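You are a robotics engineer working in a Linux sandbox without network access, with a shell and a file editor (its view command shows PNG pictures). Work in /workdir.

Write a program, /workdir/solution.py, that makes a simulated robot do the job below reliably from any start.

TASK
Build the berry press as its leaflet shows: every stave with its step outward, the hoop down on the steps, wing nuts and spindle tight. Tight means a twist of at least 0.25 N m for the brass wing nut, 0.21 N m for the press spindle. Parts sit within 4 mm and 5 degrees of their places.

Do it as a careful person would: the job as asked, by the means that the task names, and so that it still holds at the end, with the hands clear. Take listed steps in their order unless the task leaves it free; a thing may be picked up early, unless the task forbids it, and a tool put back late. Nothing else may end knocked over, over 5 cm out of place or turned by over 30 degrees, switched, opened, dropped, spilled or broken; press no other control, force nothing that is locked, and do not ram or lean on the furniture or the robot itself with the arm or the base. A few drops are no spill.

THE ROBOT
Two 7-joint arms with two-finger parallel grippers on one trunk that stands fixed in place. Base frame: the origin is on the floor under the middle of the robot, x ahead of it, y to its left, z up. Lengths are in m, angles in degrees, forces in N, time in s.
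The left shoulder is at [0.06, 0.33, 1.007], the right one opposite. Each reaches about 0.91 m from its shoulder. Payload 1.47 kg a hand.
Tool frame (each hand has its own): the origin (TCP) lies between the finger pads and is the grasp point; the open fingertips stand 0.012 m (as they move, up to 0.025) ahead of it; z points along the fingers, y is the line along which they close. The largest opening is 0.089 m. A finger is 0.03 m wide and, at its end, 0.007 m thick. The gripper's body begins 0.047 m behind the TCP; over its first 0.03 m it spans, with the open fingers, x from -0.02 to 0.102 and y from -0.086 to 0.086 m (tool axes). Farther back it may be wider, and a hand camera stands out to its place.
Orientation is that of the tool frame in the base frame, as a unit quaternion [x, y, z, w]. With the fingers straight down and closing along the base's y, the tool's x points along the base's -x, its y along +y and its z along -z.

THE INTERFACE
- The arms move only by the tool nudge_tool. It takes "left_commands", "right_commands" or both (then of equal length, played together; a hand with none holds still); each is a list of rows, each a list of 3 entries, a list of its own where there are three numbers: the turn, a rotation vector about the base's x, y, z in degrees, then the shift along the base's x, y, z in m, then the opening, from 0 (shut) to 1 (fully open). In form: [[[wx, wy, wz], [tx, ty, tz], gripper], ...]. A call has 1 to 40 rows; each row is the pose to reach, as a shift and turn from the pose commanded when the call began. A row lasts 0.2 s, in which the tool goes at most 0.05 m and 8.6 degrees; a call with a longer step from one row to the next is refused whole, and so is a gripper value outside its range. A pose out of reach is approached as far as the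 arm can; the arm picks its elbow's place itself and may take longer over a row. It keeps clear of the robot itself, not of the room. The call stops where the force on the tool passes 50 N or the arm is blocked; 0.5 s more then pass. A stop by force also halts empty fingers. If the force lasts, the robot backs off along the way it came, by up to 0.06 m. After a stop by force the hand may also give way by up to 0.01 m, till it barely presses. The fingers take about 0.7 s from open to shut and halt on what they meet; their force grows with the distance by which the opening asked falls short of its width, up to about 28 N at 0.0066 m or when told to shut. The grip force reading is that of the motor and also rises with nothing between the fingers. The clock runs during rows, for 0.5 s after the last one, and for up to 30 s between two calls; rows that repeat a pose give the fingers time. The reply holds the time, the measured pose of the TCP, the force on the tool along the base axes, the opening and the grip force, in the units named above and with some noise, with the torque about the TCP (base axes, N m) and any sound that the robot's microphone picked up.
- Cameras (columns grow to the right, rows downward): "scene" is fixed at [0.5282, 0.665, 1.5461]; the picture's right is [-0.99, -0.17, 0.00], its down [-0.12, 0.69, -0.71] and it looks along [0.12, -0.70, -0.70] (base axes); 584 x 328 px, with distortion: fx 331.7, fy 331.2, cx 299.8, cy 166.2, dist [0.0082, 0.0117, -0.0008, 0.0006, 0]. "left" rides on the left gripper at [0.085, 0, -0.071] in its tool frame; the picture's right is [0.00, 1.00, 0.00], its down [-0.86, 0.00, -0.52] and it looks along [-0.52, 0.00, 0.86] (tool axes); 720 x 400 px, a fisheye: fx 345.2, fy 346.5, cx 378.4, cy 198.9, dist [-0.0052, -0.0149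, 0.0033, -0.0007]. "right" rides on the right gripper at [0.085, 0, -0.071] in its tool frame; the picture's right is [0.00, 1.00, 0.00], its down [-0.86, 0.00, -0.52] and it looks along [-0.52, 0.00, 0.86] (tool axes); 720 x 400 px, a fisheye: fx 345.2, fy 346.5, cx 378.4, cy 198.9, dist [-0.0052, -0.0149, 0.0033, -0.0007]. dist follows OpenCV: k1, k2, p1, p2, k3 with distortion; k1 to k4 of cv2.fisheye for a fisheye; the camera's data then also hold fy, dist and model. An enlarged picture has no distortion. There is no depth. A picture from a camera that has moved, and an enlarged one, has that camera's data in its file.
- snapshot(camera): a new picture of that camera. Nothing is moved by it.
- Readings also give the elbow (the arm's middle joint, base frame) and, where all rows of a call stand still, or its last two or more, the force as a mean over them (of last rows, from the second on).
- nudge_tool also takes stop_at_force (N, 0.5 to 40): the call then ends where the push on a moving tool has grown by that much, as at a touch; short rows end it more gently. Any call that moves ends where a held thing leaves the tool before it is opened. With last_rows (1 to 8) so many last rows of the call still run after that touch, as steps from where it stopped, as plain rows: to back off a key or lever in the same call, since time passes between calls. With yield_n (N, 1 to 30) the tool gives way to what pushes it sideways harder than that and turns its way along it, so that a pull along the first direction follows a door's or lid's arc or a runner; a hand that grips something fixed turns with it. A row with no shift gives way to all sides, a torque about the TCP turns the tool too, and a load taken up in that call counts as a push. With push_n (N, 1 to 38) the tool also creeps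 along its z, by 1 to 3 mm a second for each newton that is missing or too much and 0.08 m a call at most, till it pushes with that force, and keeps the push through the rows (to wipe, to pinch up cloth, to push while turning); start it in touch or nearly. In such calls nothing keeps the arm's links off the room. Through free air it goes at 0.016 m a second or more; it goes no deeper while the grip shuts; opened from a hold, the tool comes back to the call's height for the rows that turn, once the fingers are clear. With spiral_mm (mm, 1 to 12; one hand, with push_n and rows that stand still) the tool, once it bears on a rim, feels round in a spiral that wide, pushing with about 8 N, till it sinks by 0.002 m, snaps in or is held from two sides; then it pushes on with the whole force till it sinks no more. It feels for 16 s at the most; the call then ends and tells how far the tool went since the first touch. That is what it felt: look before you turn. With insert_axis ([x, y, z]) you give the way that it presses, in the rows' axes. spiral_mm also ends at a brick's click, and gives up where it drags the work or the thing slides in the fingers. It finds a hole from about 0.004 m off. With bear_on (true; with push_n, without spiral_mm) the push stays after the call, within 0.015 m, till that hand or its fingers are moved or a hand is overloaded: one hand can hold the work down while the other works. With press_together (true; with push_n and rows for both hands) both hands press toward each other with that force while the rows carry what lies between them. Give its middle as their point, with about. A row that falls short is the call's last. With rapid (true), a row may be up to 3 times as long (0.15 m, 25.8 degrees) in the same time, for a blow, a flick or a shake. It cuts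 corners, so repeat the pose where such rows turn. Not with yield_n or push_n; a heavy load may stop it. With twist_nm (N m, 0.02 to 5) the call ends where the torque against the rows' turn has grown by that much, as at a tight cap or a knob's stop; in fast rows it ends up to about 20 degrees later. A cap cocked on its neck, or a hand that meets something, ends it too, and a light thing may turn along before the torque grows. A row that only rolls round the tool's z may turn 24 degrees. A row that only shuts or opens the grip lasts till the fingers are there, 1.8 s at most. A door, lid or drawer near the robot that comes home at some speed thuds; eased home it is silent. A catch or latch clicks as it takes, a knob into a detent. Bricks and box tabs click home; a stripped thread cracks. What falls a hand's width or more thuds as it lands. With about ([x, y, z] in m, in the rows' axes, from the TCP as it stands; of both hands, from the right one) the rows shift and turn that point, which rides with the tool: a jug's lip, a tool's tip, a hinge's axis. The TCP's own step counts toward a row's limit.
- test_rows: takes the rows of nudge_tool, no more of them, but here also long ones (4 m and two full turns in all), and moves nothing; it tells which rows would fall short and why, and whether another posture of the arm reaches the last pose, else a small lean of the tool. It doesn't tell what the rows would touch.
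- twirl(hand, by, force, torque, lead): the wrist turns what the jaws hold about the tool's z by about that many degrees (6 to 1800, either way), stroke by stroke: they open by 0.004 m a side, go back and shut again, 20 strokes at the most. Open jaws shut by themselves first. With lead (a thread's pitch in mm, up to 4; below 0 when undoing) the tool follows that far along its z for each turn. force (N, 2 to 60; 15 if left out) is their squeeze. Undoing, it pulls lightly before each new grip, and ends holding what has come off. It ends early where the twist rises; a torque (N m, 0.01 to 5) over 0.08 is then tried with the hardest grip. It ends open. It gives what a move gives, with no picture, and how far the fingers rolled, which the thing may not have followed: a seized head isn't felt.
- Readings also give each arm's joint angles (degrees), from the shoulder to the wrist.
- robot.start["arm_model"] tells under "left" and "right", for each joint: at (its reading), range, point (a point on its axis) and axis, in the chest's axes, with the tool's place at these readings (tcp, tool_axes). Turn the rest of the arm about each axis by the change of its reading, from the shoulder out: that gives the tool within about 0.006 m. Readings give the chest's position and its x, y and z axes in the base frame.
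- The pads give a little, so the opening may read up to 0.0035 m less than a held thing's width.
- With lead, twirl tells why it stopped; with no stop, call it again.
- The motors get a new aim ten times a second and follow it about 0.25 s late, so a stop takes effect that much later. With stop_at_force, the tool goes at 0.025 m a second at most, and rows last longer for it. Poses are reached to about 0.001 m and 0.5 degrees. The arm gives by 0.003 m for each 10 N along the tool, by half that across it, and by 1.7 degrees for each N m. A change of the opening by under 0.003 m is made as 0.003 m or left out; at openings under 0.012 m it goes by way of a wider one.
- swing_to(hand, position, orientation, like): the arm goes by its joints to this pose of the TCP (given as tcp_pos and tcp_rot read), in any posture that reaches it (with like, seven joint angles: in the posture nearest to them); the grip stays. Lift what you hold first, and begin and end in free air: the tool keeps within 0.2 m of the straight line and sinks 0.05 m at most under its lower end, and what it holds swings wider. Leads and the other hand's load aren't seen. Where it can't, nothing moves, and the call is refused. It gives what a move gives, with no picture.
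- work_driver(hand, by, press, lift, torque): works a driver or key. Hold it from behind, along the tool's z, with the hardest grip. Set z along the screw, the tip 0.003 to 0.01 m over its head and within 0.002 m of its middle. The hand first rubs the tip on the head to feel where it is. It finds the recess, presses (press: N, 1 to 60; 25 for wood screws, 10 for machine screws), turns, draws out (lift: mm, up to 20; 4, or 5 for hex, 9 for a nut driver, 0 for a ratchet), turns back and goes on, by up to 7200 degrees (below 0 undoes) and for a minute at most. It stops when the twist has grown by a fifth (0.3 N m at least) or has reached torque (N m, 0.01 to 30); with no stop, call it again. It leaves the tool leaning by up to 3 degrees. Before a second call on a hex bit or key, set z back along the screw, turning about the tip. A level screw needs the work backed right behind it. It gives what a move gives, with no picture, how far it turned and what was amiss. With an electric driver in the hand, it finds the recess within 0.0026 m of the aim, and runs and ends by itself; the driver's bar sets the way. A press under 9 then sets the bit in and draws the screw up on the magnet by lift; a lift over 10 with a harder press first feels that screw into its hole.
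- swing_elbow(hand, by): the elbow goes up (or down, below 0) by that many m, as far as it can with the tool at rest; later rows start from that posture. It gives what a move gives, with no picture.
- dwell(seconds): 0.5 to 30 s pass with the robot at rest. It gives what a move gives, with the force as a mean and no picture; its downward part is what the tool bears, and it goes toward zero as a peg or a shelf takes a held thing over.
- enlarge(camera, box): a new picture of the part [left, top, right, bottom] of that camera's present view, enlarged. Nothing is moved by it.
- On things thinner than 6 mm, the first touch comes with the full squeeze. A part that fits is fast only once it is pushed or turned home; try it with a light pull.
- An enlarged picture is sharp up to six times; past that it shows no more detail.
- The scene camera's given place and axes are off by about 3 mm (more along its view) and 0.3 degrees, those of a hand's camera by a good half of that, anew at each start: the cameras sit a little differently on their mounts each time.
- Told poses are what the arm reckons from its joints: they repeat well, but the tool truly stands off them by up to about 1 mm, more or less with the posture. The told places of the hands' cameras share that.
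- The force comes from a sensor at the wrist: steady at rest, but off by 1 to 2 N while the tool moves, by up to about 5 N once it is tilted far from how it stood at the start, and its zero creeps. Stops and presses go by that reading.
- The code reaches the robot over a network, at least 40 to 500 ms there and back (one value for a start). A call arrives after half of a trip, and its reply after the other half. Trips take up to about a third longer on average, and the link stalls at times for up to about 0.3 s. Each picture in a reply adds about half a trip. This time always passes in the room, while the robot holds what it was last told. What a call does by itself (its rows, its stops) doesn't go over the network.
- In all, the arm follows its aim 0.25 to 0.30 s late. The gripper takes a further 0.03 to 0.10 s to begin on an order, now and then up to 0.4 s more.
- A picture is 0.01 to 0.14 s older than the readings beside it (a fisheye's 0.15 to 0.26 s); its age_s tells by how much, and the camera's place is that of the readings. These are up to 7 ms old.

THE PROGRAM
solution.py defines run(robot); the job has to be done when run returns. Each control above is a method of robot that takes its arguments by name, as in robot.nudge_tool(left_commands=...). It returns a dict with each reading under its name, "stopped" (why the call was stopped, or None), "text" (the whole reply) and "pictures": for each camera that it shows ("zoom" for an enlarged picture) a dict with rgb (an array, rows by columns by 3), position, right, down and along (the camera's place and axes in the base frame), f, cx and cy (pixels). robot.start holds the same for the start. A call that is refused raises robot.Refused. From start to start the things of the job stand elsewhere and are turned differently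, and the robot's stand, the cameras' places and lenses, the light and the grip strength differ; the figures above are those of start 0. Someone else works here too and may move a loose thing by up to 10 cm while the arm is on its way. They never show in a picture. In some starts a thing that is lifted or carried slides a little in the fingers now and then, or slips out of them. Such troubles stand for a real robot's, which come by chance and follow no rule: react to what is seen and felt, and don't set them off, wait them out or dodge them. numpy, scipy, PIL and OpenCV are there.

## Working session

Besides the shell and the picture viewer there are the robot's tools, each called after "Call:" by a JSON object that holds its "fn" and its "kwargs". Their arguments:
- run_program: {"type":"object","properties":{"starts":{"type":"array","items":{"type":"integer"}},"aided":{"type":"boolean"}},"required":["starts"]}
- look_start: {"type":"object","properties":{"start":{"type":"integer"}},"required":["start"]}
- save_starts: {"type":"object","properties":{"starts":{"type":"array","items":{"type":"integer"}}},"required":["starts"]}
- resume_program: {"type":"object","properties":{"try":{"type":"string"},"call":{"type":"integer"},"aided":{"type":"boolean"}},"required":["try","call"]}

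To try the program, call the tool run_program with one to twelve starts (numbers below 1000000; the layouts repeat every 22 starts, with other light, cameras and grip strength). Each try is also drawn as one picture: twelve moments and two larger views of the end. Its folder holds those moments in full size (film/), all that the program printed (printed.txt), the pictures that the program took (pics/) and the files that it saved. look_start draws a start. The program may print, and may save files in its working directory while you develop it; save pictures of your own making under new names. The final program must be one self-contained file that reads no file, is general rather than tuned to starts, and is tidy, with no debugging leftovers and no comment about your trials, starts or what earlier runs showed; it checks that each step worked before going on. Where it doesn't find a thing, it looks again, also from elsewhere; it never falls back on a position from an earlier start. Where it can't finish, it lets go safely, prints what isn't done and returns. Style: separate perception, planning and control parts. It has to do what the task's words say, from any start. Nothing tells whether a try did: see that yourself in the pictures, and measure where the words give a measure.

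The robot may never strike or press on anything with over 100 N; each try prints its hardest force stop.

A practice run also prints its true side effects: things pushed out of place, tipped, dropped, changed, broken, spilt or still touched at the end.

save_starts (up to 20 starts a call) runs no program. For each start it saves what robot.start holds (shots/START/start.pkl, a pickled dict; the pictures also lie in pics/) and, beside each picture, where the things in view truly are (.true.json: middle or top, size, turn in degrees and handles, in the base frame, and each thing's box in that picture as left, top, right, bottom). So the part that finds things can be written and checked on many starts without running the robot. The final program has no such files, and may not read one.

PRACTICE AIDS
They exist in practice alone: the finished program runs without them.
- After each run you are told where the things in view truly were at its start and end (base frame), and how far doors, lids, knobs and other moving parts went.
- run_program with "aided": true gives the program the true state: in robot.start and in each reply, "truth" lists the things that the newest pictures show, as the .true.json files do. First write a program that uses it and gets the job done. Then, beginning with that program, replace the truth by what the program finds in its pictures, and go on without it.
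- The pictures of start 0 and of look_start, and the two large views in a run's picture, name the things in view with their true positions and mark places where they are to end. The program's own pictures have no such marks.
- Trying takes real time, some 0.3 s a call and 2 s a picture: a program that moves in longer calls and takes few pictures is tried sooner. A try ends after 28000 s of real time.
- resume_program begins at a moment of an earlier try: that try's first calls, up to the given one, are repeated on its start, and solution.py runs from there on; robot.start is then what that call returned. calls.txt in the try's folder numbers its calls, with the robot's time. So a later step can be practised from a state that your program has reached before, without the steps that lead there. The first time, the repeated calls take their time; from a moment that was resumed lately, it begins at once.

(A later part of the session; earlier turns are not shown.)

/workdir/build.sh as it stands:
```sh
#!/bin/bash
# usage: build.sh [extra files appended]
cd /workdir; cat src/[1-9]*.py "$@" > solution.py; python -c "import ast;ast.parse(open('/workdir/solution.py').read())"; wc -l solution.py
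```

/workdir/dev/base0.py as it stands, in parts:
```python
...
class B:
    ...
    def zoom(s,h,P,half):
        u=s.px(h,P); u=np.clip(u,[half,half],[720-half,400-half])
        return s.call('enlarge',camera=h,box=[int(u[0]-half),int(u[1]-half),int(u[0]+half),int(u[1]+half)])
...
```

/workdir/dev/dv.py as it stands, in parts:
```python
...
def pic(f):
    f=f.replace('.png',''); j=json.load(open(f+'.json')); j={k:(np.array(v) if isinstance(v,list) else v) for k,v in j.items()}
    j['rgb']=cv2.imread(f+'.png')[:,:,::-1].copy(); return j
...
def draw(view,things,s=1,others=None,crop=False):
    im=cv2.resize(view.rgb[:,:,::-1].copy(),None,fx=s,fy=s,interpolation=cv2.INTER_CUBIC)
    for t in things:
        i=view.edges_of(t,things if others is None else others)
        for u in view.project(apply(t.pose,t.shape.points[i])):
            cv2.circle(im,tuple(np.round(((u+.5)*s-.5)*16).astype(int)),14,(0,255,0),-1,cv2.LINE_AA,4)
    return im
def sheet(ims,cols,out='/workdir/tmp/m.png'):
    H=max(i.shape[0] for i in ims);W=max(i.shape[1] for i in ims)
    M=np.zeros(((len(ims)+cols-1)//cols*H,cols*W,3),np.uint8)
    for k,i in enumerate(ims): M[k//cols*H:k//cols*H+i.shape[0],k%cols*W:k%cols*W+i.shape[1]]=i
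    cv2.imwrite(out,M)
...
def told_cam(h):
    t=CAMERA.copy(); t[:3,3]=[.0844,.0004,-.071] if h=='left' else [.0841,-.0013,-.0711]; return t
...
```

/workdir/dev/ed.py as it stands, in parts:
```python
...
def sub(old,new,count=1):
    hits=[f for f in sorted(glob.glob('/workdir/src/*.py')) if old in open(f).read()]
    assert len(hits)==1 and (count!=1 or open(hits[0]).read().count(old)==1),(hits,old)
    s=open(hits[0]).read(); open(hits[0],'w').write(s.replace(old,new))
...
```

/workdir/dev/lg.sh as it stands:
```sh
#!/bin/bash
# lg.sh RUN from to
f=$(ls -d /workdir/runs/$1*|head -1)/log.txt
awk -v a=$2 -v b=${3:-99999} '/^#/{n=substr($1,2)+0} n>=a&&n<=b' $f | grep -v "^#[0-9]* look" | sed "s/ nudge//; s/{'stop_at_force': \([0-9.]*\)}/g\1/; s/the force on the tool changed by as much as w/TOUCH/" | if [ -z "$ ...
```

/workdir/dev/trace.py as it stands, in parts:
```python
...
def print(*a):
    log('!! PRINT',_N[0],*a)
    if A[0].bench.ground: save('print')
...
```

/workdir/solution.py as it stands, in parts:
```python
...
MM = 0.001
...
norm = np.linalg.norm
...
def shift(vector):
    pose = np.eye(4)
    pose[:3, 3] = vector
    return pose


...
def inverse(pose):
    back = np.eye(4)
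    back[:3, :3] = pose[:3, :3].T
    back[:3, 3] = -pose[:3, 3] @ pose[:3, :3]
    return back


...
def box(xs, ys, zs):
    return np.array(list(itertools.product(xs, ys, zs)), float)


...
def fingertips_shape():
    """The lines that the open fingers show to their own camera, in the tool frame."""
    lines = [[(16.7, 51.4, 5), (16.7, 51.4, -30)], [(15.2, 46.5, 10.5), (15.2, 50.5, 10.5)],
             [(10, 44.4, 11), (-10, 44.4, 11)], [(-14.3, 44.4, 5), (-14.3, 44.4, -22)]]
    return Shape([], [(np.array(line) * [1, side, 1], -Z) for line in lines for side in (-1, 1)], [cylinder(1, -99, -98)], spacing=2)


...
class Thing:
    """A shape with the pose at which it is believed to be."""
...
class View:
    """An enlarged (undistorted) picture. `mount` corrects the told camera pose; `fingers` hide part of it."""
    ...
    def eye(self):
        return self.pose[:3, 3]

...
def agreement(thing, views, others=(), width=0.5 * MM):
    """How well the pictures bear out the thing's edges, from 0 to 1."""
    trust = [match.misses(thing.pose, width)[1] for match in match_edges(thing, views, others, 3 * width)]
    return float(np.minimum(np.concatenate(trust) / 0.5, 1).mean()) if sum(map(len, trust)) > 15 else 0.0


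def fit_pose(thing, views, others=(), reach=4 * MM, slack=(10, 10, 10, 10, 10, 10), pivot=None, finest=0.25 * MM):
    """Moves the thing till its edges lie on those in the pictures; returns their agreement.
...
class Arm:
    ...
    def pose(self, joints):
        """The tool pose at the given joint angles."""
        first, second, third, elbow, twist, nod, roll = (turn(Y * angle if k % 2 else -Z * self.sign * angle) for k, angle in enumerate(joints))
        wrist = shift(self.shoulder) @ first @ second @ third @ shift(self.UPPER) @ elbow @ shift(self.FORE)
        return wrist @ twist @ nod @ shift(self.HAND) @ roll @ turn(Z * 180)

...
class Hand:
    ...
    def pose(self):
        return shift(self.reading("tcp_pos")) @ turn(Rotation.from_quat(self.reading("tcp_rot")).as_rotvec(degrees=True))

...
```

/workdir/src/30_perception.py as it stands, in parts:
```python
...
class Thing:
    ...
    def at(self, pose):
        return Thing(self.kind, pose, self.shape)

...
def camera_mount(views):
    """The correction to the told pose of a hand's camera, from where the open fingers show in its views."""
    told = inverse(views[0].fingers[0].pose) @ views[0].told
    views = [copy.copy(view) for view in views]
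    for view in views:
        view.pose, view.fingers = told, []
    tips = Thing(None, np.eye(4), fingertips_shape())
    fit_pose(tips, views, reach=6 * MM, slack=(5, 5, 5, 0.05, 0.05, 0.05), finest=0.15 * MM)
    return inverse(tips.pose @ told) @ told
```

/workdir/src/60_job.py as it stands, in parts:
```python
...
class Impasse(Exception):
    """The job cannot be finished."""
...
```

```bash
cd /workdir && cat dev/t_survey.py; cat dev/dv.py; cat dev/allfind.py; cat tmp/cal.py | head -40; grep -n "fingertips_shape" -A22 src/20_kit.py | head -70
```

```text
import time,pickle
def aimed(P,dist,yaw,tilt,off=12):
    T=tool_pose([0,0,0],yaw,tilt); C=T@CAMERA
    d=C[:3,:3]@[0,-np.sin(np.radians(off)),np.cos(np.radians(off))]
    return shift(np.array(P)-dist*d-C[:3,3])@T
def run(robot):
    rd=dict(robot.start); L,R=Hand(robot,'left',rd),Hand(robot,'right',rd)
    def log(h,what,t0,s): print(what,h.side,np.round(h.pose[:3,3],4),h.reading('joint angles'),h.reading('ft_force'),h.reading('opening'),'t',rd['t'],'real %.1f'%(time.time()-t0),s)
    def sw(h,T):
        t0=time.time()
        try: s=h.swing(T); print('  like',h.arm.posture(T).joints.round(0))
        except Exception as e: s='EXC '+str(e)
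        log(h,'swing',t0,s)
    def mv(h,*T,**k):
        t0=time.time(); s=h.move(*T,**k); log(h,'move',t0,s)
    def lk(h,P=None):
        v=h.look(P); D=v.told@inverse(CAMERA); print('  look',np.round((D-h.pose)[:3,3]*1000,1),rotation_between(h.pose,D).round(2))
    cam=lambda y:shift([.69,y,1.16]-(tool_pose([0,0,0],0,31)@CAMERA)[:3,3])@tool_pose([0,0,0],0,31)
    sw(L,cam(.36)); sw(R,cam(-.42))
    for h,ys in((L,(.36,.21,.06)),(R,(-.42,-.27,-.12))):
        for y in ys: mv(h,cam(y)); lk(h)
        mv(h,tool_pose([.5,.42*h.arm.sign,1.03],0,10))
    if 'truth' in robot.start:
        tr=robot.start['truth']; print(tr)
        pickle.dump(tr,open('truth.pkl','wb'))
        T={t['name']:t for t in (tr['things'] if isinstance(tr,dict) else tr)}
        pan=np.array(T['berry press pan']['centre']); yaw=T['berry press pan']['yaw']; c=np.array([*pan[:2],TABLE])-.01*bearing(yaw)
        P=c+box((-.13,.13),(-.13,.13),(0,.17))
        h=L if c[1]>0 else R; s=h.arm.sign
        H=tool_pose(c+[-.012,0,.042],0,25)
        h.width=.06; sw(h,shift([-.08,0,.23])@H); mv(h,shift([-.02,0,.06])@H); mv(h,H,stop_at_force=8); mv(h,shift([-.02,0,0])@H,step=.005); mv(h,displaced(H,Z*0,[-.075,0,0]),step=.01)
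        mv(h,shift([.015,0,0])@h.pose); mv(h,shift([-.05,0,.23])@h.pose); h.width=FULL_OPENING; mv(h,cam(.05*s)); lk(h)
        T={t['name']:t for t in rd['truth']}; pan=np.array(T['berry press pan']['centre']); yaw=T['berry press pan']['yaw']; c=np.array([*pan[:2],TABLE])-.01*bearing(yaw); print(c,yaw)
        P=c+box((-.13,.13),(-.13,.13),(0,.17))
        sw(h,tool_pose([.5,.42*s,1.03],0,10))
        for h in (L,R):
            s=h.arm.sign
            for y,t,d in((0,45,.33),(-50*s,60,.36),(-80*s,45,.36),(40*s,50,.36),(-25*s,70,.36),(-25*s,20,.33)):
                A=aimed(c+Z*.05,d,y,t)
                if h.arm.posture(A) is None or A[2,3]<.88: print('skip',y,t,A[:3,3]); continue
                sw(h,lifted(A,.04) if h.arm.posture(lifted(A,.04)) else A); mv(h,A); lk(h,P)
            mv(h,shift([-.05,0,.03])@h.pose); sw(h,tool_pose([.5,.42*s,1.03],0,10))
    print(' '*3000)
import json,glob,cv2,numpy as np,inspect,sys,time
for f in sorted(glob.glob('/workdir/src/[1-4]*.py')): exec(compile(open(f).read(),f,'exec'))
def pic(f):
    f=f.replace('.png',''); j=json.load(open(f+'.json')); j={k:(np.array(v) if isinstance(v,list) else v) for k,v in j.items()}
    j['rgb']=cv2.imread(f+'.png')[:,:,::-1].copy(); return j
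def mnt(c): return shift(c[:3])@turn(np.degrees(c[3:6]))
def draw(view,things,s=1,others=None,crop=False):
    im=cv2.resize(view.rgb[:,:,::-1].copy(),None,fx=s,fy=s,interpolation=cv2.INTER_CUBIC)
    for t in things:
        i=view.edges_of(t,things if others is None else others)
        for u in view.project(apply(t.pose,t.shape.points[i])):
            cv2.circle(im,tuple(np.round(((u+.5)*s-.5)*16).astype(int)),14,(0,255,0),-1,cv2.LINE_AA,4)
    return im
def sheet(ims,cols,out='/workdir/tmp/m.png'):
    H=max(i.shape[0] for i in ims);W=max(i.shape[1] for i in ims)
    M=np.zeros(((len(ims)+cols-1)//cols*H,cols*W,3),np.uint8)
    for k,i in enumerate(ims): M[k//cols*H:k//cols*H+i.shape[0],k%cols*W:k%cols*W+i.shape[1]]=i
    cv2.imwrite(out,M)
def show(p): return np.round(p[:3,3]*1000,1).tolist(),round(float(heading(p[:3,0])),1),np.round(p[:3,2],4).tolist()
def fit_dims(make,names,items,widths=(1.0,.6,.35,.25),mount=None,posefree=(1,1,1,1,1,1),extra=False,fixed={}):
    """items: list of (pose, views, others). Fits shape dims (+poses, +camera mount)."""
    from scipy.spatial import cKDTree
    cover=Shape._cover; Shape._cover=lambda s,x:None
    par={n:inspect.signature(make).parameters[n].default for n in names}; par.update(fixed)
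    poses=[i[0] for i in items]; ex=np.zeros(3)
    for w in widths:
      for it in range(2):
        sh=make(**par); alt=[make(**{**par,n:par[n]+.05}) for n in names]
        J=[];r=[];W=[]
        for k,(p0,views,others) in enumerate(items):
            th=Thing(None,poses[k],sh)
            for m in match_edges(th,views,others,2.5*w*MM):
                miss,tr=m.misses(th.pose,w*MM); P,G=m.gradient(th.pose)
                cols=[]
                for a in alt:
                    d,i=cKDTree(a.points).query(m.points); dp=a.points[i]-m.points
                    dp-=(dp*a.tangents[i]).sum(1)[:,None]*a.tangents[i]; dp[norm(dp,axis=1)>.15*MM]=0
                    cols.append(((dp@th.pose[:3,:3].T)*G).sum(1)/(.05*MM))
                Jp=np.zeros((len(P),6*len(items))); Jp[:,6*k:6*k+6]=np.hstack([G,np.cross(P-th.pose[:3,3],G)*10])*posefree
                Rc=m.view.pose[:3,:3]
                Jc=-np.hstack([G@Rc,np.cross(P-m.view.eye,G)@Rc*3])*(mount is not None)
                Je=np.c_[m.across/m.scale*1000,((m.view.project(P)-m.view.centre)*m.across).sum(1)/m.scale*3]*extra
                J.append(np.hstack([np.array(cols).T.reshape(len(P),-1),Jp,Jc,Je]));r.append(miss);W.append(tr)
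        J=np.vstack(J);r=np.concatenate(r);W=np.concatenate(W)
        d=np.linalg.solve(J.T*W@J+np.eye(J.shape[1])*.02,J.T*W@r)
        for n,x in zip(names,d): par[n]+=x/MM
        d=d[len(names):]
        for k in range(len(items)): poses[k]=displaced(poses[k],np.degrees(d[6*k+3:6*k+6]*10),d[6*k:6*k+3])
        if mount is not None:
            mount=mount@shift(d[-9:-6])@turn(np.degrees(d[-6:-3]*3)); ex+=d[-3:]*[1000,1000,3]
            for v in {id(v):v for i in items for v in i[1]}.values(): v.pose=v.told@mount; v.centre=v.centre+d[-3:-1]*1000; v.focal*=1+3*d[-1]
    print(make.__name__,{k:round(float(v),2) for k,v in par.items()},'trust %.2f rms %.3f'%(W.mean(),np.sqrt((W*r*r).sum()/W.sum())/MM),ex if extra else '')
    for p in poses[:3]: print('  ',show(p))
    Shape._cover=cover
    return sh,poses,mount
def fk(a,q):
    q=np.array(q,float); q[::2]*=-a.sign
    R3=(turn(Z*q[0])@turn(Y*q[1])@turn(Z*q[2]))[:3,:3];R4=R3@turn(Y*q[3])[:3,:3];R6=R4@(turn(Z*q[4])@turn(Y*q[5]))[:3,:3]
    T=shift(a.shoulder+R3@a.UPPER+R4@a.FORE+R6@a.HAND);T[:3,:3]=R6@turn(Z*(q[6]+180))[:3,:3];return T
CAMERA = frame([0.085, 0, -0.071], [-0.856, 0, -0.517], [-0.517, 0, 0.856])
def told_cam(h):
    t=CAMERA.copy(); t[:3,3]=[.0844,.0004,-.071] if h=='left' else [.0841,-.0013,-.0711]; return t
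def finger_mount(files,h):
    vs=[View(pic(f),np.eye(4)) for f in files]; told=told_cam(h)
    for v in vs: v.pose=told
    t=Thing(None,np.eye(4),fingertips_shape()); a=fit_pose(t,vs,reach=6*MM,slack=(5,5,5,.05,.05,.05),finest=.15*MM)
    return inverse(told)@inverse(t.pose)@told,a
def hview(f,h,m,w=89):
    v=View(pic(f),m); v.fingers=[Thing(None,v.told@inverse(told_cam(h)),gripper_shape(w))]; return v
def survey_views(run):
    fs=sorted(glob.glob(f'/workdir/runs/{run}/pics/*zoom.png'))
    groups={'left':fs[0:4:2],'right':fs[1:4:2]} if run<'010' else {'left':fs[:3],'right':fs[3:6]}
    vs=[]
    for h,g in groups.items():
        m,a=finger_mount(g,h); vs+=[hview(f,h,m) for f in g]
    return vs
SURVEYS=[r.split('/')[-1] for r in sorted(glob.glob('/workdir/runs/009*')+glob.glob('/workdir/runs/01[012]*')) if len(glob.glob(r+'/pics/*zoom.png'))>=4]
def crop(v,t,n=450,others=[]):
    u=v.project(apply(t.pose,t.shape.corners)); c=(u.min(0)+u.max(0))/2; r=np.ptp(u,axis=0).max()/2*1.25; s=n/(2*r)
    w=View.__new__(View); w.__dict__.update(v.__dict__); w.rgb=cv2.warpAffine(v.rgb,np.array([[s,0,n/2-s*c[0]],[0,s,n/2-s*c[1]]]),(n,n),flags=cv2.INTER_CUBIC); w.focal=v.focal*s; w.centre=(v.centre-c)*s+n/2
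    return draw(w,[t],others=others)
KINDS={k.name:k for k in (PAN,STAVE,RACK,HOOP,PLATE,TUBE,BOARD,BEAM,NUT,SPINDLE)}
def world(run):
    import pickle
    th,inl,h=pickle.load(open(f'/workdir/tmp/w_{run}.pkl','rb')); g=Ground.__new__(Ground); g.inland,g.heights=inl,h
    return [Thing(KINDS[n],p) for n,p in th],g
ARMS=[Arm('left',[0,0,1.007]),Arm('right',[0,0,1.007])]
def state(run,n):
    import pickle
    th,inl,h,hs=pickle.load(open(glob.glob(f'/workdir/runs/{run}*/s{n:03d}.pkl')[0],'rb')); g=Ground.__new__(Ground); g.inland,g.heights=inl.astype(float),h
    return [Thing(KINDS[x[0]],x[1]) for x in th],g,hs
def tp(p): return np.round(p[:3,3]*1000).tolist(),round(float(heading(p[:3,0]))),round(float(angle_between(p[:3,2],-Z)))
def runviews(run,a,b,mounts=None,w=89):
    """views of calls a..b of a traced run"""
    import re,pickle
    d=glob.glob(f'/workdir/runs/{run}*')[0]; fs=sorted(glob.glob(d+'/pics/*zoom.png')); L=[]; W={'l':89,'r':89}
    for l in open(d+'/log.txt'):
        m=re.match(r'#(\d+) look (.)',l)
        if m: L.append((int(m[1]),{'l':'left','r':'right'}[m[2]],W[m[2]]))
        m=re.match(r'#\d+ t\d+ \S+ (.) .* w(\S+) j7',l)
        if m: W[m[1]]=int(np.clip(round(float(m[2])),1,89))
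    if mounts is None:
        ss=sorted(glob.glob(d+'/s*.pkl'))
        if ss: mounts=dict(zip(('left','right'),[h[0] for h in pickle.load(open(ss[0],'rb'))[3]]))
        else: mounts={h:finger_mount([f for f,l in zip(fs[:8],L) if l[1]==h],h)[0] for h in('left','right')}
    return [hview(f,h,mounts[h],w) for f,(n,h,w) in zip(fs,L) if a<=n<=b]
def W_(L):
    import pickle
    th,inl,h=pickle.load(open(f'/workdir/tmp/W_{L:02d}.pkl','rb')); g=Ground.__new__(Ground); g.inland,g.heights=inl,h
    return [Thing(KINDS[n],p) for n,p in th],g
def topmap(things,g,s=.45,label='',lo=(.44,-.62),hi=(1.0,.46),pts=()):
    R=Relief(g,things); H=R.levels[1]; a=R.PATCH.cells(np.array([*lo,0])); b=R.PATCH.cells(np.array([*hi,0]))
    im=cv2.applyColorMap(np.clip(np.sqrt(np.maximum(H-TABLE,0)/.2)*255,0,255).astype(np.uint8),cv2.COLORMAP_TURBO)
    off=cv2.resize((g.inland==0).astype(np.uint8),R.PATCH.size[::-1],interpolation=cv2.INTER_NEAREST)>0; im[off&(H<TABLE+.004)]=0
    for arm in ARMS: c=R.PATCH.low; cv2.circle(im,(int((arm.shoulder[1]-c[1])*1000),int((arm.shoulder[0]-c[0])*1000)),660,(200,200,200),1)
    for P in pts: im[R.PATCH.cells(P)]=255
    im=im[a[0]:b[0],a[1]:b[1]][::-1,::-1]; im=cv2.resize(im,None,fx=s,fy=s,interpolation=cv2.INTER_AREA if s<1 else cv2.INTER_NEAREST); cv2.putText(im,label,(4,16),0,.6,(255,255,255),2); return im
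RUNS={int(d.split('start')[1])%22:d.split('/')[-1] for d in sorted(glob.glob('/workdir/runs/019*')+glob.glob('/workdir/runs/02[01]*'))}
exec(open('dev/dv.py').read())
import pickle,resource
runs=sorted(d.split('/')[-1] for p in (sys.argv[2] if len(sys.argv)>2 else '019,020,021').split(',') for d in glob.glob(f'runs/{p}*'))
for r in runs[int(sys.argv[1])::2]:
    try: vs=runviews(r,0,20)
    except Exception as e: print(r,'skip',e); continue
    if len(vs)<8: print(r,'only',len(vs)); continue
    t0=time.process_time()
    th=find_kit(vs); g=Ground(vs,th); L=int(r.split("start")[1])%22
    pickle.dump(([(t.kind.name,t.pose) for t in th],g.inland,g.heights),open(f'tmp/W_{L:02d}.pkl','wb'))
    print(r,'L%d'%L,{k.name:v for k,v in missing_from(th).items()} or '','yaw%d'%heading(th[0].pose[:3,0]),' '.join('%s%.2f%s'%(t.kind.name[:2],t.likeness,'/%d'%angle_between(t.pose[:3,2],Z) if t.pose[2,2]<.99 else '') for t in th if t.kind is not STAVE),'st %.2f'%min(t.likeness for t in th if t.kind is STAVE),'%ds'%(time.process_time()-t0),flush=True)
exec(open('/workdir/dev/dv.py').read())
import pickle
out={}
PAN=pan_shape()
for run,c,yaw in(('011_start31',[.663,.033],-86),('011_start34',[.712,.076],-86),('011_start38',[.752,-.05],8)):
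    fs=sorted(glob.glob(f'runs/{run}/pics/*zoom.png'))[7:]
    txt=[l for l in open(f'runs/{run}/printed.txt')]; hands=[txt[i-1].split()[1] for i,l in enumerate(txt) if l.startswith('  look')][7:]
    for h in('left','right'):
        vs=[View(pic(f),np.eye(4)) for f,hh in zip(fs,hands) if hh==h]
        P=shift(np.array([*c,TABLE])+.01*bearing(yaw+90))@turn(Z*yaw)
        # per-view poses -> linear estimate of the mount shift
        A=[];b=[]
        for v in vs:
            t=Thing('',PAN,P); a=fit_pose(t,[v],slack=(10,10,10,.01,.01,5)); A.append(np.c_[np.eye(3),-v.pose[:3,:3]]); b.append(t.pose[:3,3])
        x=np.linalg.lstsq(np.vstack(A),np.concatenate(b),rcond=None)[0]; M=shift(x[3:]); P=t.pose.copy(); P[:3,3]=x[:3]
        for v in vs: v.pose=v.told@M
        print(run,h,len(vs),np.round(x[3:]*1000,1))
        sh,ps,M=fit_dims(pan_shape,'top rim_top rod'.split(),[(P,vs,[])],mount=M,posefree=(1,1,1,0,0,1),extra=eval(sys.argv[1]))
        print('   mount',np.round(M[:3,3]*1000,2),rotation_between(np.eye(4),M).round(2),[round(agreement(Thing('',sh,ps[0]),[v]),2) for v in vs]); out[run,h]=M
pickle.dump(out,open('tmp/mounts%s.pkl'%sys.argv[1],'wb'))
156:def fingertips_shape():
157-    """The lines that the open fingers show to their own camera, in the tool frame."""
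158-    lines = [[(16.7, 51.4, 5), (16.7, 51.4, -30)], [(15.2, 46.5, 10.5), (15.2, 50.5, 10.5)],
159-             [(10, 44.4, 11), (-10, 44.4, 11)], [(-14.3, 44.4, 5), (-14.3, 44.4, -22)]]
160-    return Shape([], [(np.array(line) * [1, side, 1], -Z) for line in lines for side in (-1, 1)], [cylinder(1, -99, -98)], spacing=2)
161-
162-
163-def fingertip(width):
164-    """How far the fingertips stand ahead of the tool's origin at an opening."""
165-    return np.sqrt(0.0547 ** 2 - (width / 2 - 0.009) ** 2) - 0.0297
166-
167-
168-@functools.cache
169-def gripper_shape(opening):
170-    """The gripper with its camera in the tool frame, at an opening in whole millimetres."""
171-    half, tip = opening / 2, fingertip(opening * MM) / MM
172-    knuckle = min(half + 52, 86)
173-    finger = [np.vstack([box((-16, 16), (half, half + 7), (tip - 46, tip - 2.5)), box((-13.5, 13.5), (half, half + 7), [tip])]),
174-              box((-10, 10), (half + 6, half + 12.5), (tip - 46, tip - 11)),
175-              np.vstack([box((-16, 16), (half, half + 16), (tip - 42, tip - 54)), box((-16, 16), (12, 28), [-47])]),
176-              np.vstack([box((-10, 10), [half + 16], [tip - 44]), box((-7, 7), [knuckle], (tip - 68, tip - 86)), box((-10, 10), [30], [-75])])]
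177-    sections = [[(-45, 19, 46), (-55, 20.5, 53), (-77, 20.5, 53)], [(-77, 25.5, 53), (-100, 29, 52), (-145, 37, 48)]]
178-    body = [np.vstack([box((-x * a, x * a), (-y * b, y * b), [z]) for z, x, y in part for a, b in ((1, 0.75), (0.55, 1))]) for part in sections]
```

```bash
cd /workdir && cat > dev/only_survey.py <<'E'
def find_kit(views):
    pickle.dump(A[0].bench.hands[0].readings.get('truth'),open('truth.pkl','wb'))
    raise Impasse('survey only')
E
./build.sh dev/trace.py dev/only_survey.py
```

```text
2266 solution.py
```

Call:
{"fn": "run_program", "kwargs": {"starts": [74,73,82], "aided": true}}

```text
start 74: the program ran to its end; ended at 25 s after 20 calls; force stops 0; side effects: none; picture: runs/024_start74/film.png
truly, at the start (base frame, m): berry press pan middle [0.737, 0.1, 0.825], turned -97.0 degrees; oak stave middle [0.55, 0.377, 0.8], turned 5.0 degrees; oak stave middle [0.554, 0.329, 0.8], turned 5.0 degrees; oak stave middle [0.558, 0.281, 0.8], turned 5.0 degrees; oak stave middle [0.606, 0.382, 0.8], turned 5.0 degrees; oak stave middle [0.61, 0.334, 0.8], turned 5.0 degrees; oak stave middle [0.614, 0.286, 0.8], turned 5.0 degrees; oak stave middle [0.545, -0.077, 0.8], turned 178.0 degrees; oak stave middle [0.543, -0.125, 0.8], turned 178.0 degrees; oak stave middle [0.541, -0.173, 0.8], turned 178.0 degrees; oak stave middle [0.6, -0.079, 0.8], turned 178.0 degrees; oak stave middle [0.599, -0.127, 0.8], turned 178.0 degrees; oak stave middle [0.597, -0.175, 0.8], turned 178.0 degrees; steel hoop middle [0.754, 0.349, 0.748], turned 166.0 degrees; round pressing plate middle [0.721, -0.141, 0.766], turned 20.0 degrees; oak cross beam middle [0.557, 0.091, 0.754], turned -79.0 degrees
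truly, at the end (base frame, m): berry press pan middle [0.737, 0.1, 0.825], turned -97.0 degrees; oak stave middle [0.55, 0.377, 0.8], turned 5.0 degrees; oak stave middle [0.554, 0.329, 0.8], turned 5.0 degrees; oak stave middle [0.558, 0.281, 0.8], turned 5.0 degrees; oak stave middle [0.606, 0.382, 0.8], turned 5.0 degrees; oak stave middle [0.61, 0.334, 0.8], turned 5.0 degrees; oak stave middle [0.614, 0.286, 0.8], turned 5.0 degrees; oak stave middle [0.545, -0.077, 0.8], turned 178.0 degrees; oak stave middle [0.543, -0.125, 0.8], turned 178.0 degrees; oak stave middle [0.541, -0.173, 0.8], turned 178.0 degrees; oak stave middle [0.6, -0.079, 0.8], turned 178.0 degrees; oak stave middle [0.599, -0.127, 0.8], turned 178.0 degrees; oak stave middle [0.597, -0.175, 0.8], turned 178.0 degrees; steel hoop middle [0.754, 0.349, 0.748], turned 166.0 degrees; round pressing plate middle [0.721, -0.141, 0.766], turned 20.0 degrees; oak cross beam middle [0.557, 0.091, 0.754], turned -79.0 degrees

start 73: the program ran to its end; ended at 27 s after 20 calls; force stops 0; side effects: none; picture: runs/024_start73/film.png
truly, at the start (base frame, m): berry press pan middle [0.739, 0.107, 0.825], turned -81.0 degrees; oak stave middle [0.551, 0.404, 0.8], turned 8.0 degrees; oak stave middle [0.558, 0.356, 0.8], turned 8.0 degrees; oak stave middle [0.565, 0.309, 0.8], turned 8.0 degrees; oak stave middle [0.607, 0.412, 0.8], turned 8.0 degrees; oak stave middle [0.614, 0.364, 0.8], turned 8.0 degrees; oak stave middle [0.62, 0.317, 0.8], turned 8.0 degrees; oak stave middle [0.55, -0.08, 0.8], turned -174.0 degrees; oak stave middle [0.554, -0.128, 0.8], turned -174.0 degrees; oak stave middle [0.559, -0.176, 0.8], turned -174.0 degrees; oak stave middle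 [0.605, -0.075, 0.8], turned -174.0 degrees; oak stave middle [0.61, -0.122, 0.8], turned -174.0 degrees; oak stave middle [0.615, -0.17, 0.8], turned -174.0 degrees; steel hoop middle [0.777, 0.365, 0.748], turned 15.0 degrees; round pressing plate middle [0.829, -0.125, 0.766], turned 157.0 degrees; oak cross beam middle [0.566, 0.119, 0.754], turned -93.0 degrees
truly, at the end (base frame, m): berry press pan middle [0.739, 0.107, 0.825], turned -81.0 degrees; oak stave middle [0.551, 0.404, 0.8], turned 8.0 degrees; oak stave middle [0.558, 0.356, 0.8], turned 8.0 degrees; oak stave middle [0.565, 0.309, 0.8], turned 8.0 degrees; oak stave middle [0.607, 0.412, 0.8], turned 8.0 degrees; oak stave middle [0.614, 0.364, 0.8], turned 8.0 degrees; oak stave middle [0.62, 0.317, 0.8], turned 8.0 degrees; oak stave middle [0.55, -0.08, 0.8], turned -174.0 degrees; oak stave middle [0.554, -0.128, 0.8], turned -174.0 degrees; oak stave middle [0.559, -0.176, 0.8], turned -174.0 degrees; oak stave middle [0.605, -0.075, 0.8], turned -174.0 degrees; oak stave middle [0.61, -0.122, 0.8], turned -174.0 degrees; oak stave middle [0.615, -0.17, 0.8], turned -174.0 degrees; steel hoop middle [0.777, 0.365, 0.748], turned 15.0 degrees; round pressing plate middle [0.829, -0.125, 0.766], turned 157.0 degrees; oak cross beam middle [0.566, 0.119, 0.754], turned -93.0 degrees

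start 82: the program ran to its end; ended at 31 s after 20 calls; force stops 0; side effects: none; picture: runs/024_start82/film.png
truly, at the start (base frame, m): berry press pan middle [0.752, -0.051, 0.825], turned 8.0 degrees; oak stave middle [0.562, 0.239, 0.8], turned -5.0 degrees; oak stave middle [0.558, 0.192, 0.8], turned -5.0 degrees; oak stave middle [0.553, 0.144, 0.8], turned -5.0 degrees; oak stave middle [0.618, 0.234, 0.8], turned -5.0 degrees; oak stave middle [0.614, 0.186, 0.8], turned -5.0 degrees; oak stave middle [0.609, 0.139, 0.8], turned -5.0 degrees; oak stave middle [0.558, -0.226, 0.8], turned -174.0 degrees; oak stave middle [0.563, -0.274, 0.8], turned -174.0 degrees; oak stave middle [0.569, -0.321, 0.8], turned -174.0 degrees; oak stave middle [0.613, -0.22, 0.8], turned -174.0 degrees; oak stave middle [0.619, -0.268, 0.8], turned -174.0 degrees; oak stave middle [0.624, -0.315, 0.8], turned -174.0 degrees; steel hoop middle [0.838, 0.233, 0.748], turned 173.0 degrees; round pressing plate middle [0.751, -0.266, 0.766], turned -84.0 degrees; oak cross beam middle [0.544, -0.047, 0.754], turned -91.0 degrees
truly, at the end (base frame, m): berry press pan middle [0.752, -0.051, 0.825], turned 8.0 degrees; oak stave middle [0.562, 0.239, 0.8], turned -5.0 degrees; oak stave middle [0.558, 0.192, 0.8], turned -5.0 degrees; oak stave middle [0.553, 0.144, 0.8], turned -5.0 degrees; oak stave middle [0.618, 0.234, 0.8], turned -5.0 degrees; oak stave middle [0.614, 0.186, 0.8], turned -5.0 degrees; oak stave middle [0.609, 0.139, 0.8], turned -5.0 degrees; oak stave middle [0.558, -0.226, 0.8], turned -174.0 degrees; oak stave middle [0.563, -0.274, 0.8], turned -174.0 degrees; oak stave middle [0.569, -0.321, 0.8], turned -174.0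 degrees; oak stave middle [0.613, -0.22, 0.8], turned -174.0 degrees; oak stave middle [0.619, -0.268, 0.8], turned -174.0 degrees; oak stave middle [0.624, -0.315, 0.8], turned -174.0 degrees; steel hoop middle [0.838, 0.233, 0.748], turned 173.0 degrees; round pressing plate middle [0.751, -0.266, 0.766], turned -84.0 degrees; oak cross beam middle [0.544, -0.047, 0.754], turned -91.0 degrees
```

```bash
cd /workdir && cp tmp/src_023/../../solution.py /dev/null; ./build.sh dev/trace.py; cat > tmp/c1.py <<'E'
exec(open('dev/dv.py').read())
ims=[]
for run in ('024_start74','024_start73','024_start82'):
    fs=sorted(glob.glob(f'runs/{run}/pics/*zoom.png'))
    for h,g in (('left',fs[:4]),('right',fs[4:8])):
        vs=[View(pic(f),np.eye(4)) for f in g]; told=told_cam(h)
        for v in vs: v.pose=told
        res=[]
        for off in box(*[(-3,0,3)]*3)*MM:
            t=Thing(None,shift(told[:3,:3]@off),fingertips_shape()); a=fit_pose(t,vs,reach=4*MM,slack=(5,5,5,.05,.05,.05),finest=.15*MM)
            m=inverse(t.pose@told)@told
            res.append((round(a,2),round(agreement(t,vs,(),.15*MM),2),*np.round(m[:3,3]*1000,1).tolist()))
        t=Thing(None,np.eye(4),fingertips_shape()); a=fit_pose(t,vs,reach=6*MM,slack=(5,5,5,.05,.05,.05),finest=.15*MM)
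        print(run,h,'plain',round(a,2),np.round((inverse(t.pose@told)@told)[:3,3]*1000,1))
        seen=[]
        for r in sorted(res,reverse=True):
            if all(norm(np.subtract(r[2:],s[2:]))>.6 for s in seen): seen.append(r)
        print('    ',seen[:5])
        if run.endswith('74'): ims.append(draw(vs[0],[t])[330:720])
sheet(ims,1)
E
OMP_NUM_THREADS=1 python tmp/c1.py
```

```text
2263 solution.py
024_start74 left plain 0.94 [ 0.8 -1.  -2.1]
     [(0.94, 0.69, 0.8, -1.0, -2.1), (0.7, 0.5, 3.4, -2.3, -8.4), (0.65, 0.52, -1.9, -2.1, -8.8), (0.58, 0.32, -1.6, -0.5, 3.4), (0.57, 0.48, -0.4, -0.6, 0.7)]
024_start74 right plain 0.71 [ 0.2 -1.5 -3.6]
     [(0.99, 0.72, 2.7, -0.6, 2.9), (0.75, 0.61, 2.9, -7.4, -1.1), (0.71, 0.5, 0.2, -1.5, -3.6), (0.57, 0.46, -0.3, -6.5, 5.8), (0.47, 0.39, -1.2, 1.3, -4.7)]
024_start73 left plain 0.94 [-2.2 -0.2 -2.9]
     [(0.94, 0.74, -2.2, -0.2, -2.9), (0.63, 0.51, -0.0, -2.3, -9.4), (0.54, 0.42, -0.0, -6.8, -1.9), (0.52, 0.42, 0.9, -6.5, 0.2), (0.51, 0.25, -0.5, -0.0, 1.0)]
024_start73 right plain 0.9 [ 0.7 -1.2 -2.8]
     [(0.9, 0.65, 0.7, -1.2, -2.8), (0.68, 0.51, -2.1, -2.7, -9.8), (0.56, 0.43, -0.3, -2.4, -5.8), (0.53, 0.46, -0.9, -0.8, 1.1), (0.52, 0.32, -1.9, -0.6, 3.3)]
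024_start82 left plain 0.9 [-1.5 -2.2 -4.2]
     [(0.92, 0.58, -1.6, -2.5, -4.4), (0.72, 0.56, 1.0, -4.1, -11.4), (0.51, 0.29, 0.8, -1.8, 1.2), (0.5, 0.46, -0.6, -2.1, -1.9), (0.47, 0.41, -0.6, -0.1, -5.3)]
024_start82 right plain 0.92 [ 1.2 -1.4 -4.4]
     [(0.92, 0.65, 1.2, -1.4, -4.5), (0.64, 0.52, -0.9, -3.9, -10.5), (0.54, 0.38, -0.2, -0.6, -1.0), (0.52, 0.42, 0.5, 0.7, -4.7), (0.51, 0.34, -1.3, -0.4, 1.7)]
```

```bash
cd /workdir && cat dev/ed.py; python - <<'E'
exec(open('dev/ed.py').read())
sub('30_perception','''    tips = Thing(None, np.eye(4), fingertips_shape())
    fit_pose(tips, views, reach=6 * MM, slack=(5, 5, 5, 0.05, 0.05, 0.05), finest=0.15 * MM)
    return''','''    tips, slack = Thing(None, np.eye(4), fingertips_shape()), (5, 5, 5, 0.05, 0.05, 0.05)
    trials = [tips.at(shift(told[:3, :3] @ offset)) for offset in box((-3, 0, 3), (-3, 0, 3), (-7, -3.5, 0, 3.5, 7)) * MM]
    tips = max(trials, key=lambda trial: fit_pose(trial, views, slack=slack, finest=0.15 * MM))
    return''')
E
tail -14 src/30_perception.py; dev/lg.sh 023_start88 392 445
```

```text
import glob
def sub(old,new,count=1):
    hits=[f for f in sorted(glob.glob('/workdir/src/*.py')) if old in open(f).read()]
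    assert len(hits)==1 and (count!=1 or open(hits[0]).read().count(old)==1),(hits,old)
    s=open(hits[0]).read(); open(hits[0],'w').write(s.replace(old,new))
def between(a,b,new):
    hits=[f for f in sorted(glob.glob('/workdir/src/*.py')) if a in open(f).read()]
    assert len(hits)==1,(hits,a)
    s=open(hits[0]).read(); assert s.count(a)==1,a; i=s.index(a); j=s.index(b,i+1) if b else len(s); open(hits[0],'w').write(s[:i]+new+s[j:])
    return score


def camera_mount(views):
    """The correction to the told pose of a hand's camera, from where the open fingers show in its views."""
    told = inverse(views[0].fingers[0].pose) @ views[0].told
    views = [copy.copy(view) for view in views]
    for view in views:
        view.pose, view.fingers = told, []
    tips = Thing(None, np.eye(4), fingertips_shape())
    fit_pose(tips, views, reach=6 * MM, slack=(5, 5, 5, 0.05, 0.05, 0.05), finest=0.15 * MM)
    return inverse(tips.pose @ told) @ told


    align pan moved -0.5 1.4 -0.1 rot 0.14 -0.04 -0.17 score 0.75
    seated wing nut (583.8 64.3 891.3 y126.3 t0.1) moved -0.3 -0.2 -7.3 rot 0.1 -0.0 29.9 score 0.82 0.92 0.71 
== SAVE 392 tighten wing nut 1 real 1381 cpu 162
#393 t887 l 22  (499.9 420.2 1060.1 y13.5 t38.3) F 0.3 -1.0 -0.3 w55.9 j7 -5  
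#394 t892 r 25  (577.3 -430.2 827.1 y-109.8 t37.3) F 0.2 -0.1 0.4 w60.7 j7 49  
    refit wing nut (585.3 -408.9 749.9 y-18.9 t90.0) moved 0.4 -0.9 -0.0 rot 0.0 0.0 0.9 score 0.96  
#396 t894 r 2  (578.0 -430.9 827.9 y-108.8 t37.4) F 0.1 0.0 0.4 w57.6 j7 49  
#397 t898 r 14 g7 (578.2 -430.8 767.4 y-108.8 t37.4) F 0.1 0.0 0.3 w57.6 j7 43  
#398 t900 r 2  (578.4 -431.3 769.8 y-108.6 t37.5) F -0.4 -0.7 4.4 w5.3 j7 42 e 0.6 -0.4 2.2 
#399 t902 r 2  (578.2 -431.2 769.6 y-108.7 t37.5) F 0.0 0.0 0.3 w57.6 j7 43  
#400 t903 r 5  (577.4 -430.7 828.0 y-108.7 t37.4) F 0.2 0.1 0.3 w57.6 j7 48 e -0.8 0.5 -1.8 
!! PRINT 400 Setback: the fingers did not get round the wing nut.
#401 t912 r 39  (475.7 -364.2 1049.6 y-9.7 t41.7) F 0.4 -0.1 0.5 w88.8 j7 1  
#402 t914 r 5  (468.8 -359.4 1050.3 y-0.2 t43.7) F 0.1 -0.1 0.5 w88.8 j7 -2  
#404 t916 r 10  (575.0 -489.6 1052.5 y0.1 t36.4) F 0.3 -0.2 0.5 w88.8 j7 -27  
    TRACK wing nut * (575.3 -387.0 749.9 y-37.7 t90.0) moved -12.9 22.8 -0.0 like 0.80 
#406 t929 r 28  (561.5 -405.5 827.4 y-127.7 t37.5) F 0.0 -0.1 0.5 w59.5 j7 57  
    refit wing nut (576.5 -386.8 749.9 y-39.8 t90.0) moved 0.8 0.5 0.0 rot -0.0 0.0 -2.1 score 0.95  
#408 t930 r 2  (561.5 -404.4 827.7 y-129.7 t37.5) F 0.3 0.0 0.5 w59.5 j7 58  
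#409 t934 r 14 g7 (561.5 -404.2 767.4 y-129.7 t37.5) F 0.0 -0.1 0.6 w59.5 j7 48  
#410 t936 r 2  (562.2 -405.2 769.2 y-129.6 t37.6) F 1.0 -1.0 3.6 w19.2 j7 48  
#411 t937 r 2  (561.3 -404.5 767.1 y-129.6 t37.6) F 0.3 -0.1 0.4 w58.0 j7 47  
#412 t939 r 5  (561.1 -404.5 827.7 y-129.6 t37.6) F 0.2 0.0 0.5 w58.0 j7 57  
!! PRINT 412 Setback: the fingers did not get round the wing nut.
#413 t946 r 29  (457.2 -335.1 1050.2 y-0.2 t44.4) F 0.3 0.0 0.6 w88.8 j7 10  
#415 t949 r 10  (564.6 -465.7 1051.7 y0.2 t37.0) F 0.2 -0.1 0.7 w88.8 j7 -16  
    TRACK wing nut * (582.7 -388.7 749.9 y-13.3 t90.0) moved 11.8 -3.8 0.0 like 0.86 
#417 t960 r 22  (576.8 -411.6 827.0 y76.8 t37.7) F 0.0 0.2 0.5 w60.0 j7 -140  
    refit wing nut (582.9 -388.8 749.9 y-13.3 t90.0) moved 0.2 -0.1 0.0 rot 0.0 -0.0 0.1 score 0.96  
#419 t962 r 2  (577.5 -411.5 827.5 y76.7 t37.7) F 0.2 0.1 0.5 w56.9 j7 -139  
#420 t966 r 14 g7 (577.8 -411.4 767.9 y76.8 t37.6) F 0.0 0.0 0.5 w56.9 j7 -144  
#421 t968 r 2  (577.0 -412.0 769.3 y76.7 t37.6) F -1.4 -0.2 3.9 w18.7 j7 -144  
#422 t969 r 2  (577.7 -411.3 767.6 y76.7 t37.6) F 0.2 0.0 0.4 w58.0 j7 -144  
#423 t971 r 5  (578.0 -411.8 827.7 y76.7 t37.6) F 0.0 0.0 0.5 w58.0 j7 -139  
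!! PRINT 423 Setback: the fingers did not get round the wing nut.
#424 t976 r 23  (468.0 -339.5 1050.1 y0.2 t43.4) F 0.5 0.0 0.7 w88.8 j7 2  
#426 t979 r 10  (574.2 -469.5 1052.9 y-0.2 t36.7) F 0.4 -0.2 0.5 w88.8 j7 -23  
    TRACK wing nut * (583.8 -386.3 748.6 y51.6 t44.1) moved 0.8 6.1 6.9 like 0.83 
#428 t1001 r 28  (578.9 -402.0 831.9 y-125.2 t29.6) F -0.2 -0.1 0.5 w60.0 j7 72  
    refit wing nut (584.8 -384.7 748.7 y49.7 t47.9) moved 1.0 1.0 -0.4 rot 4.0 -0.1 0.5 score 0.97  
!! PRINT 429 Setback: the wing nut needs another grasp.
#430 t1014 r 27  (581.2 -399.8 832.9 y36.0 t39.7) F 0.1 0.0 0.4 w60.0 j7 -98  
#431 t1015 r 5  (581.5 -399.8 833.1 y52.2 t40.6) F 0.2 0.0 0.4 w60.0 j7 -113  
    refit wing nut (583.5 -386.6 748.5 y50.9 t46.5) moved -0.9 -1.8 0.0 rot -1.0 1.3 1.5 score 0.88  
#433 t1017 r 2  (580.8 -401.8 833.0 y53.4 t40.5) F 0.6 -0.3 0.6 w34.0 j7 -113  
#434 t1020 r 14 g7 (580.5 -401.5 772.6 y53.4 t40.5) F 0.4 0.1 0.5 w34.0 j7 -119  
#435 t1022 r 2  (580.4 -401.5 772.6 y53.4 t40.5) F 0.1 0.1 0.6 w19.9 j7 -119  
#436 t1024 r 6  (580.3 -401.9 812.7 y53.4 t40.5) F 0.3 0.1 -0.1 w19.9 j7 -115  
#437 t1029 r 23  (650.6 -154.8 964.4 y-34.5 t6.1) F 0.3 0.1 -0.1 w19.9 j7 46  
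    register pan (614.3 -42.5 740.7 y-75.0 t0.0) moved -0.0 1.2 0.1 rot 0.0 0.0 -0.6 score 0.78  TRUTH d 0.1 0.1 1.2 dyaw -1.0 tilt 0
    align pan moved -1.5 -1.6 1.2 rot -0.05 -0.05 0.19 score 0.74
    held wing nut (645.6 -152.4 937.4 y145.1 t4.2) moved 1.3 -0.8 0.5 rot -3.7 1.4 -0.0 score 0.86 0.89 0.81 
#440 t1033 r 2  (647.3 -154.7 963.8 y-34.6 t7.6) F 0.3 -0.1 -0.3 w19.9 j7 45  
#441 t1036 r 12 g5 (648.6 -155.3 927.3 y-34.7 t7.5) F 0.9 -0.3 0.8 w20.4 j7 44  TOUCH
#442 t1038 r 2  (648.6 -155.2 927.3 y-34.7 t7.5) F 0.2 0.0 0.3 w34.0 j7 44  
#443 t1039 r 5  (645.4 -157.5 987.3 y-34.8 t7.5) F 0.2 0.0 0.2 w34.0 j7 45  
    register pan (613.4 -42.0 741.0 y-74.7 t0.0) moved -0.9 0.4 0.3 rot 0.0 0.0 0.2 score 0.79  TRUTH d -0.8 0.5 1.5 dyaw 0.3 tilt 0
    align pan moved -0.7 -1.9 1.2 rot -0.08 -0.07 -0.03 score 0.75
    seated wing nut (643.4 -150.1 899.7 y142.5 t0.1) moved -1.0 1.0 -0.6 rot 0.1 0.2 -2.0 score 0.84 0.95 0.73 
== SAVE 445 install wing nut 2 real 1543 cpu 205Traceback (most recent call last):
  File "<stdin>", line 2, in <module>
  File "<string>", line 4, in sub
AssertionError: ([], '30_perception')
```

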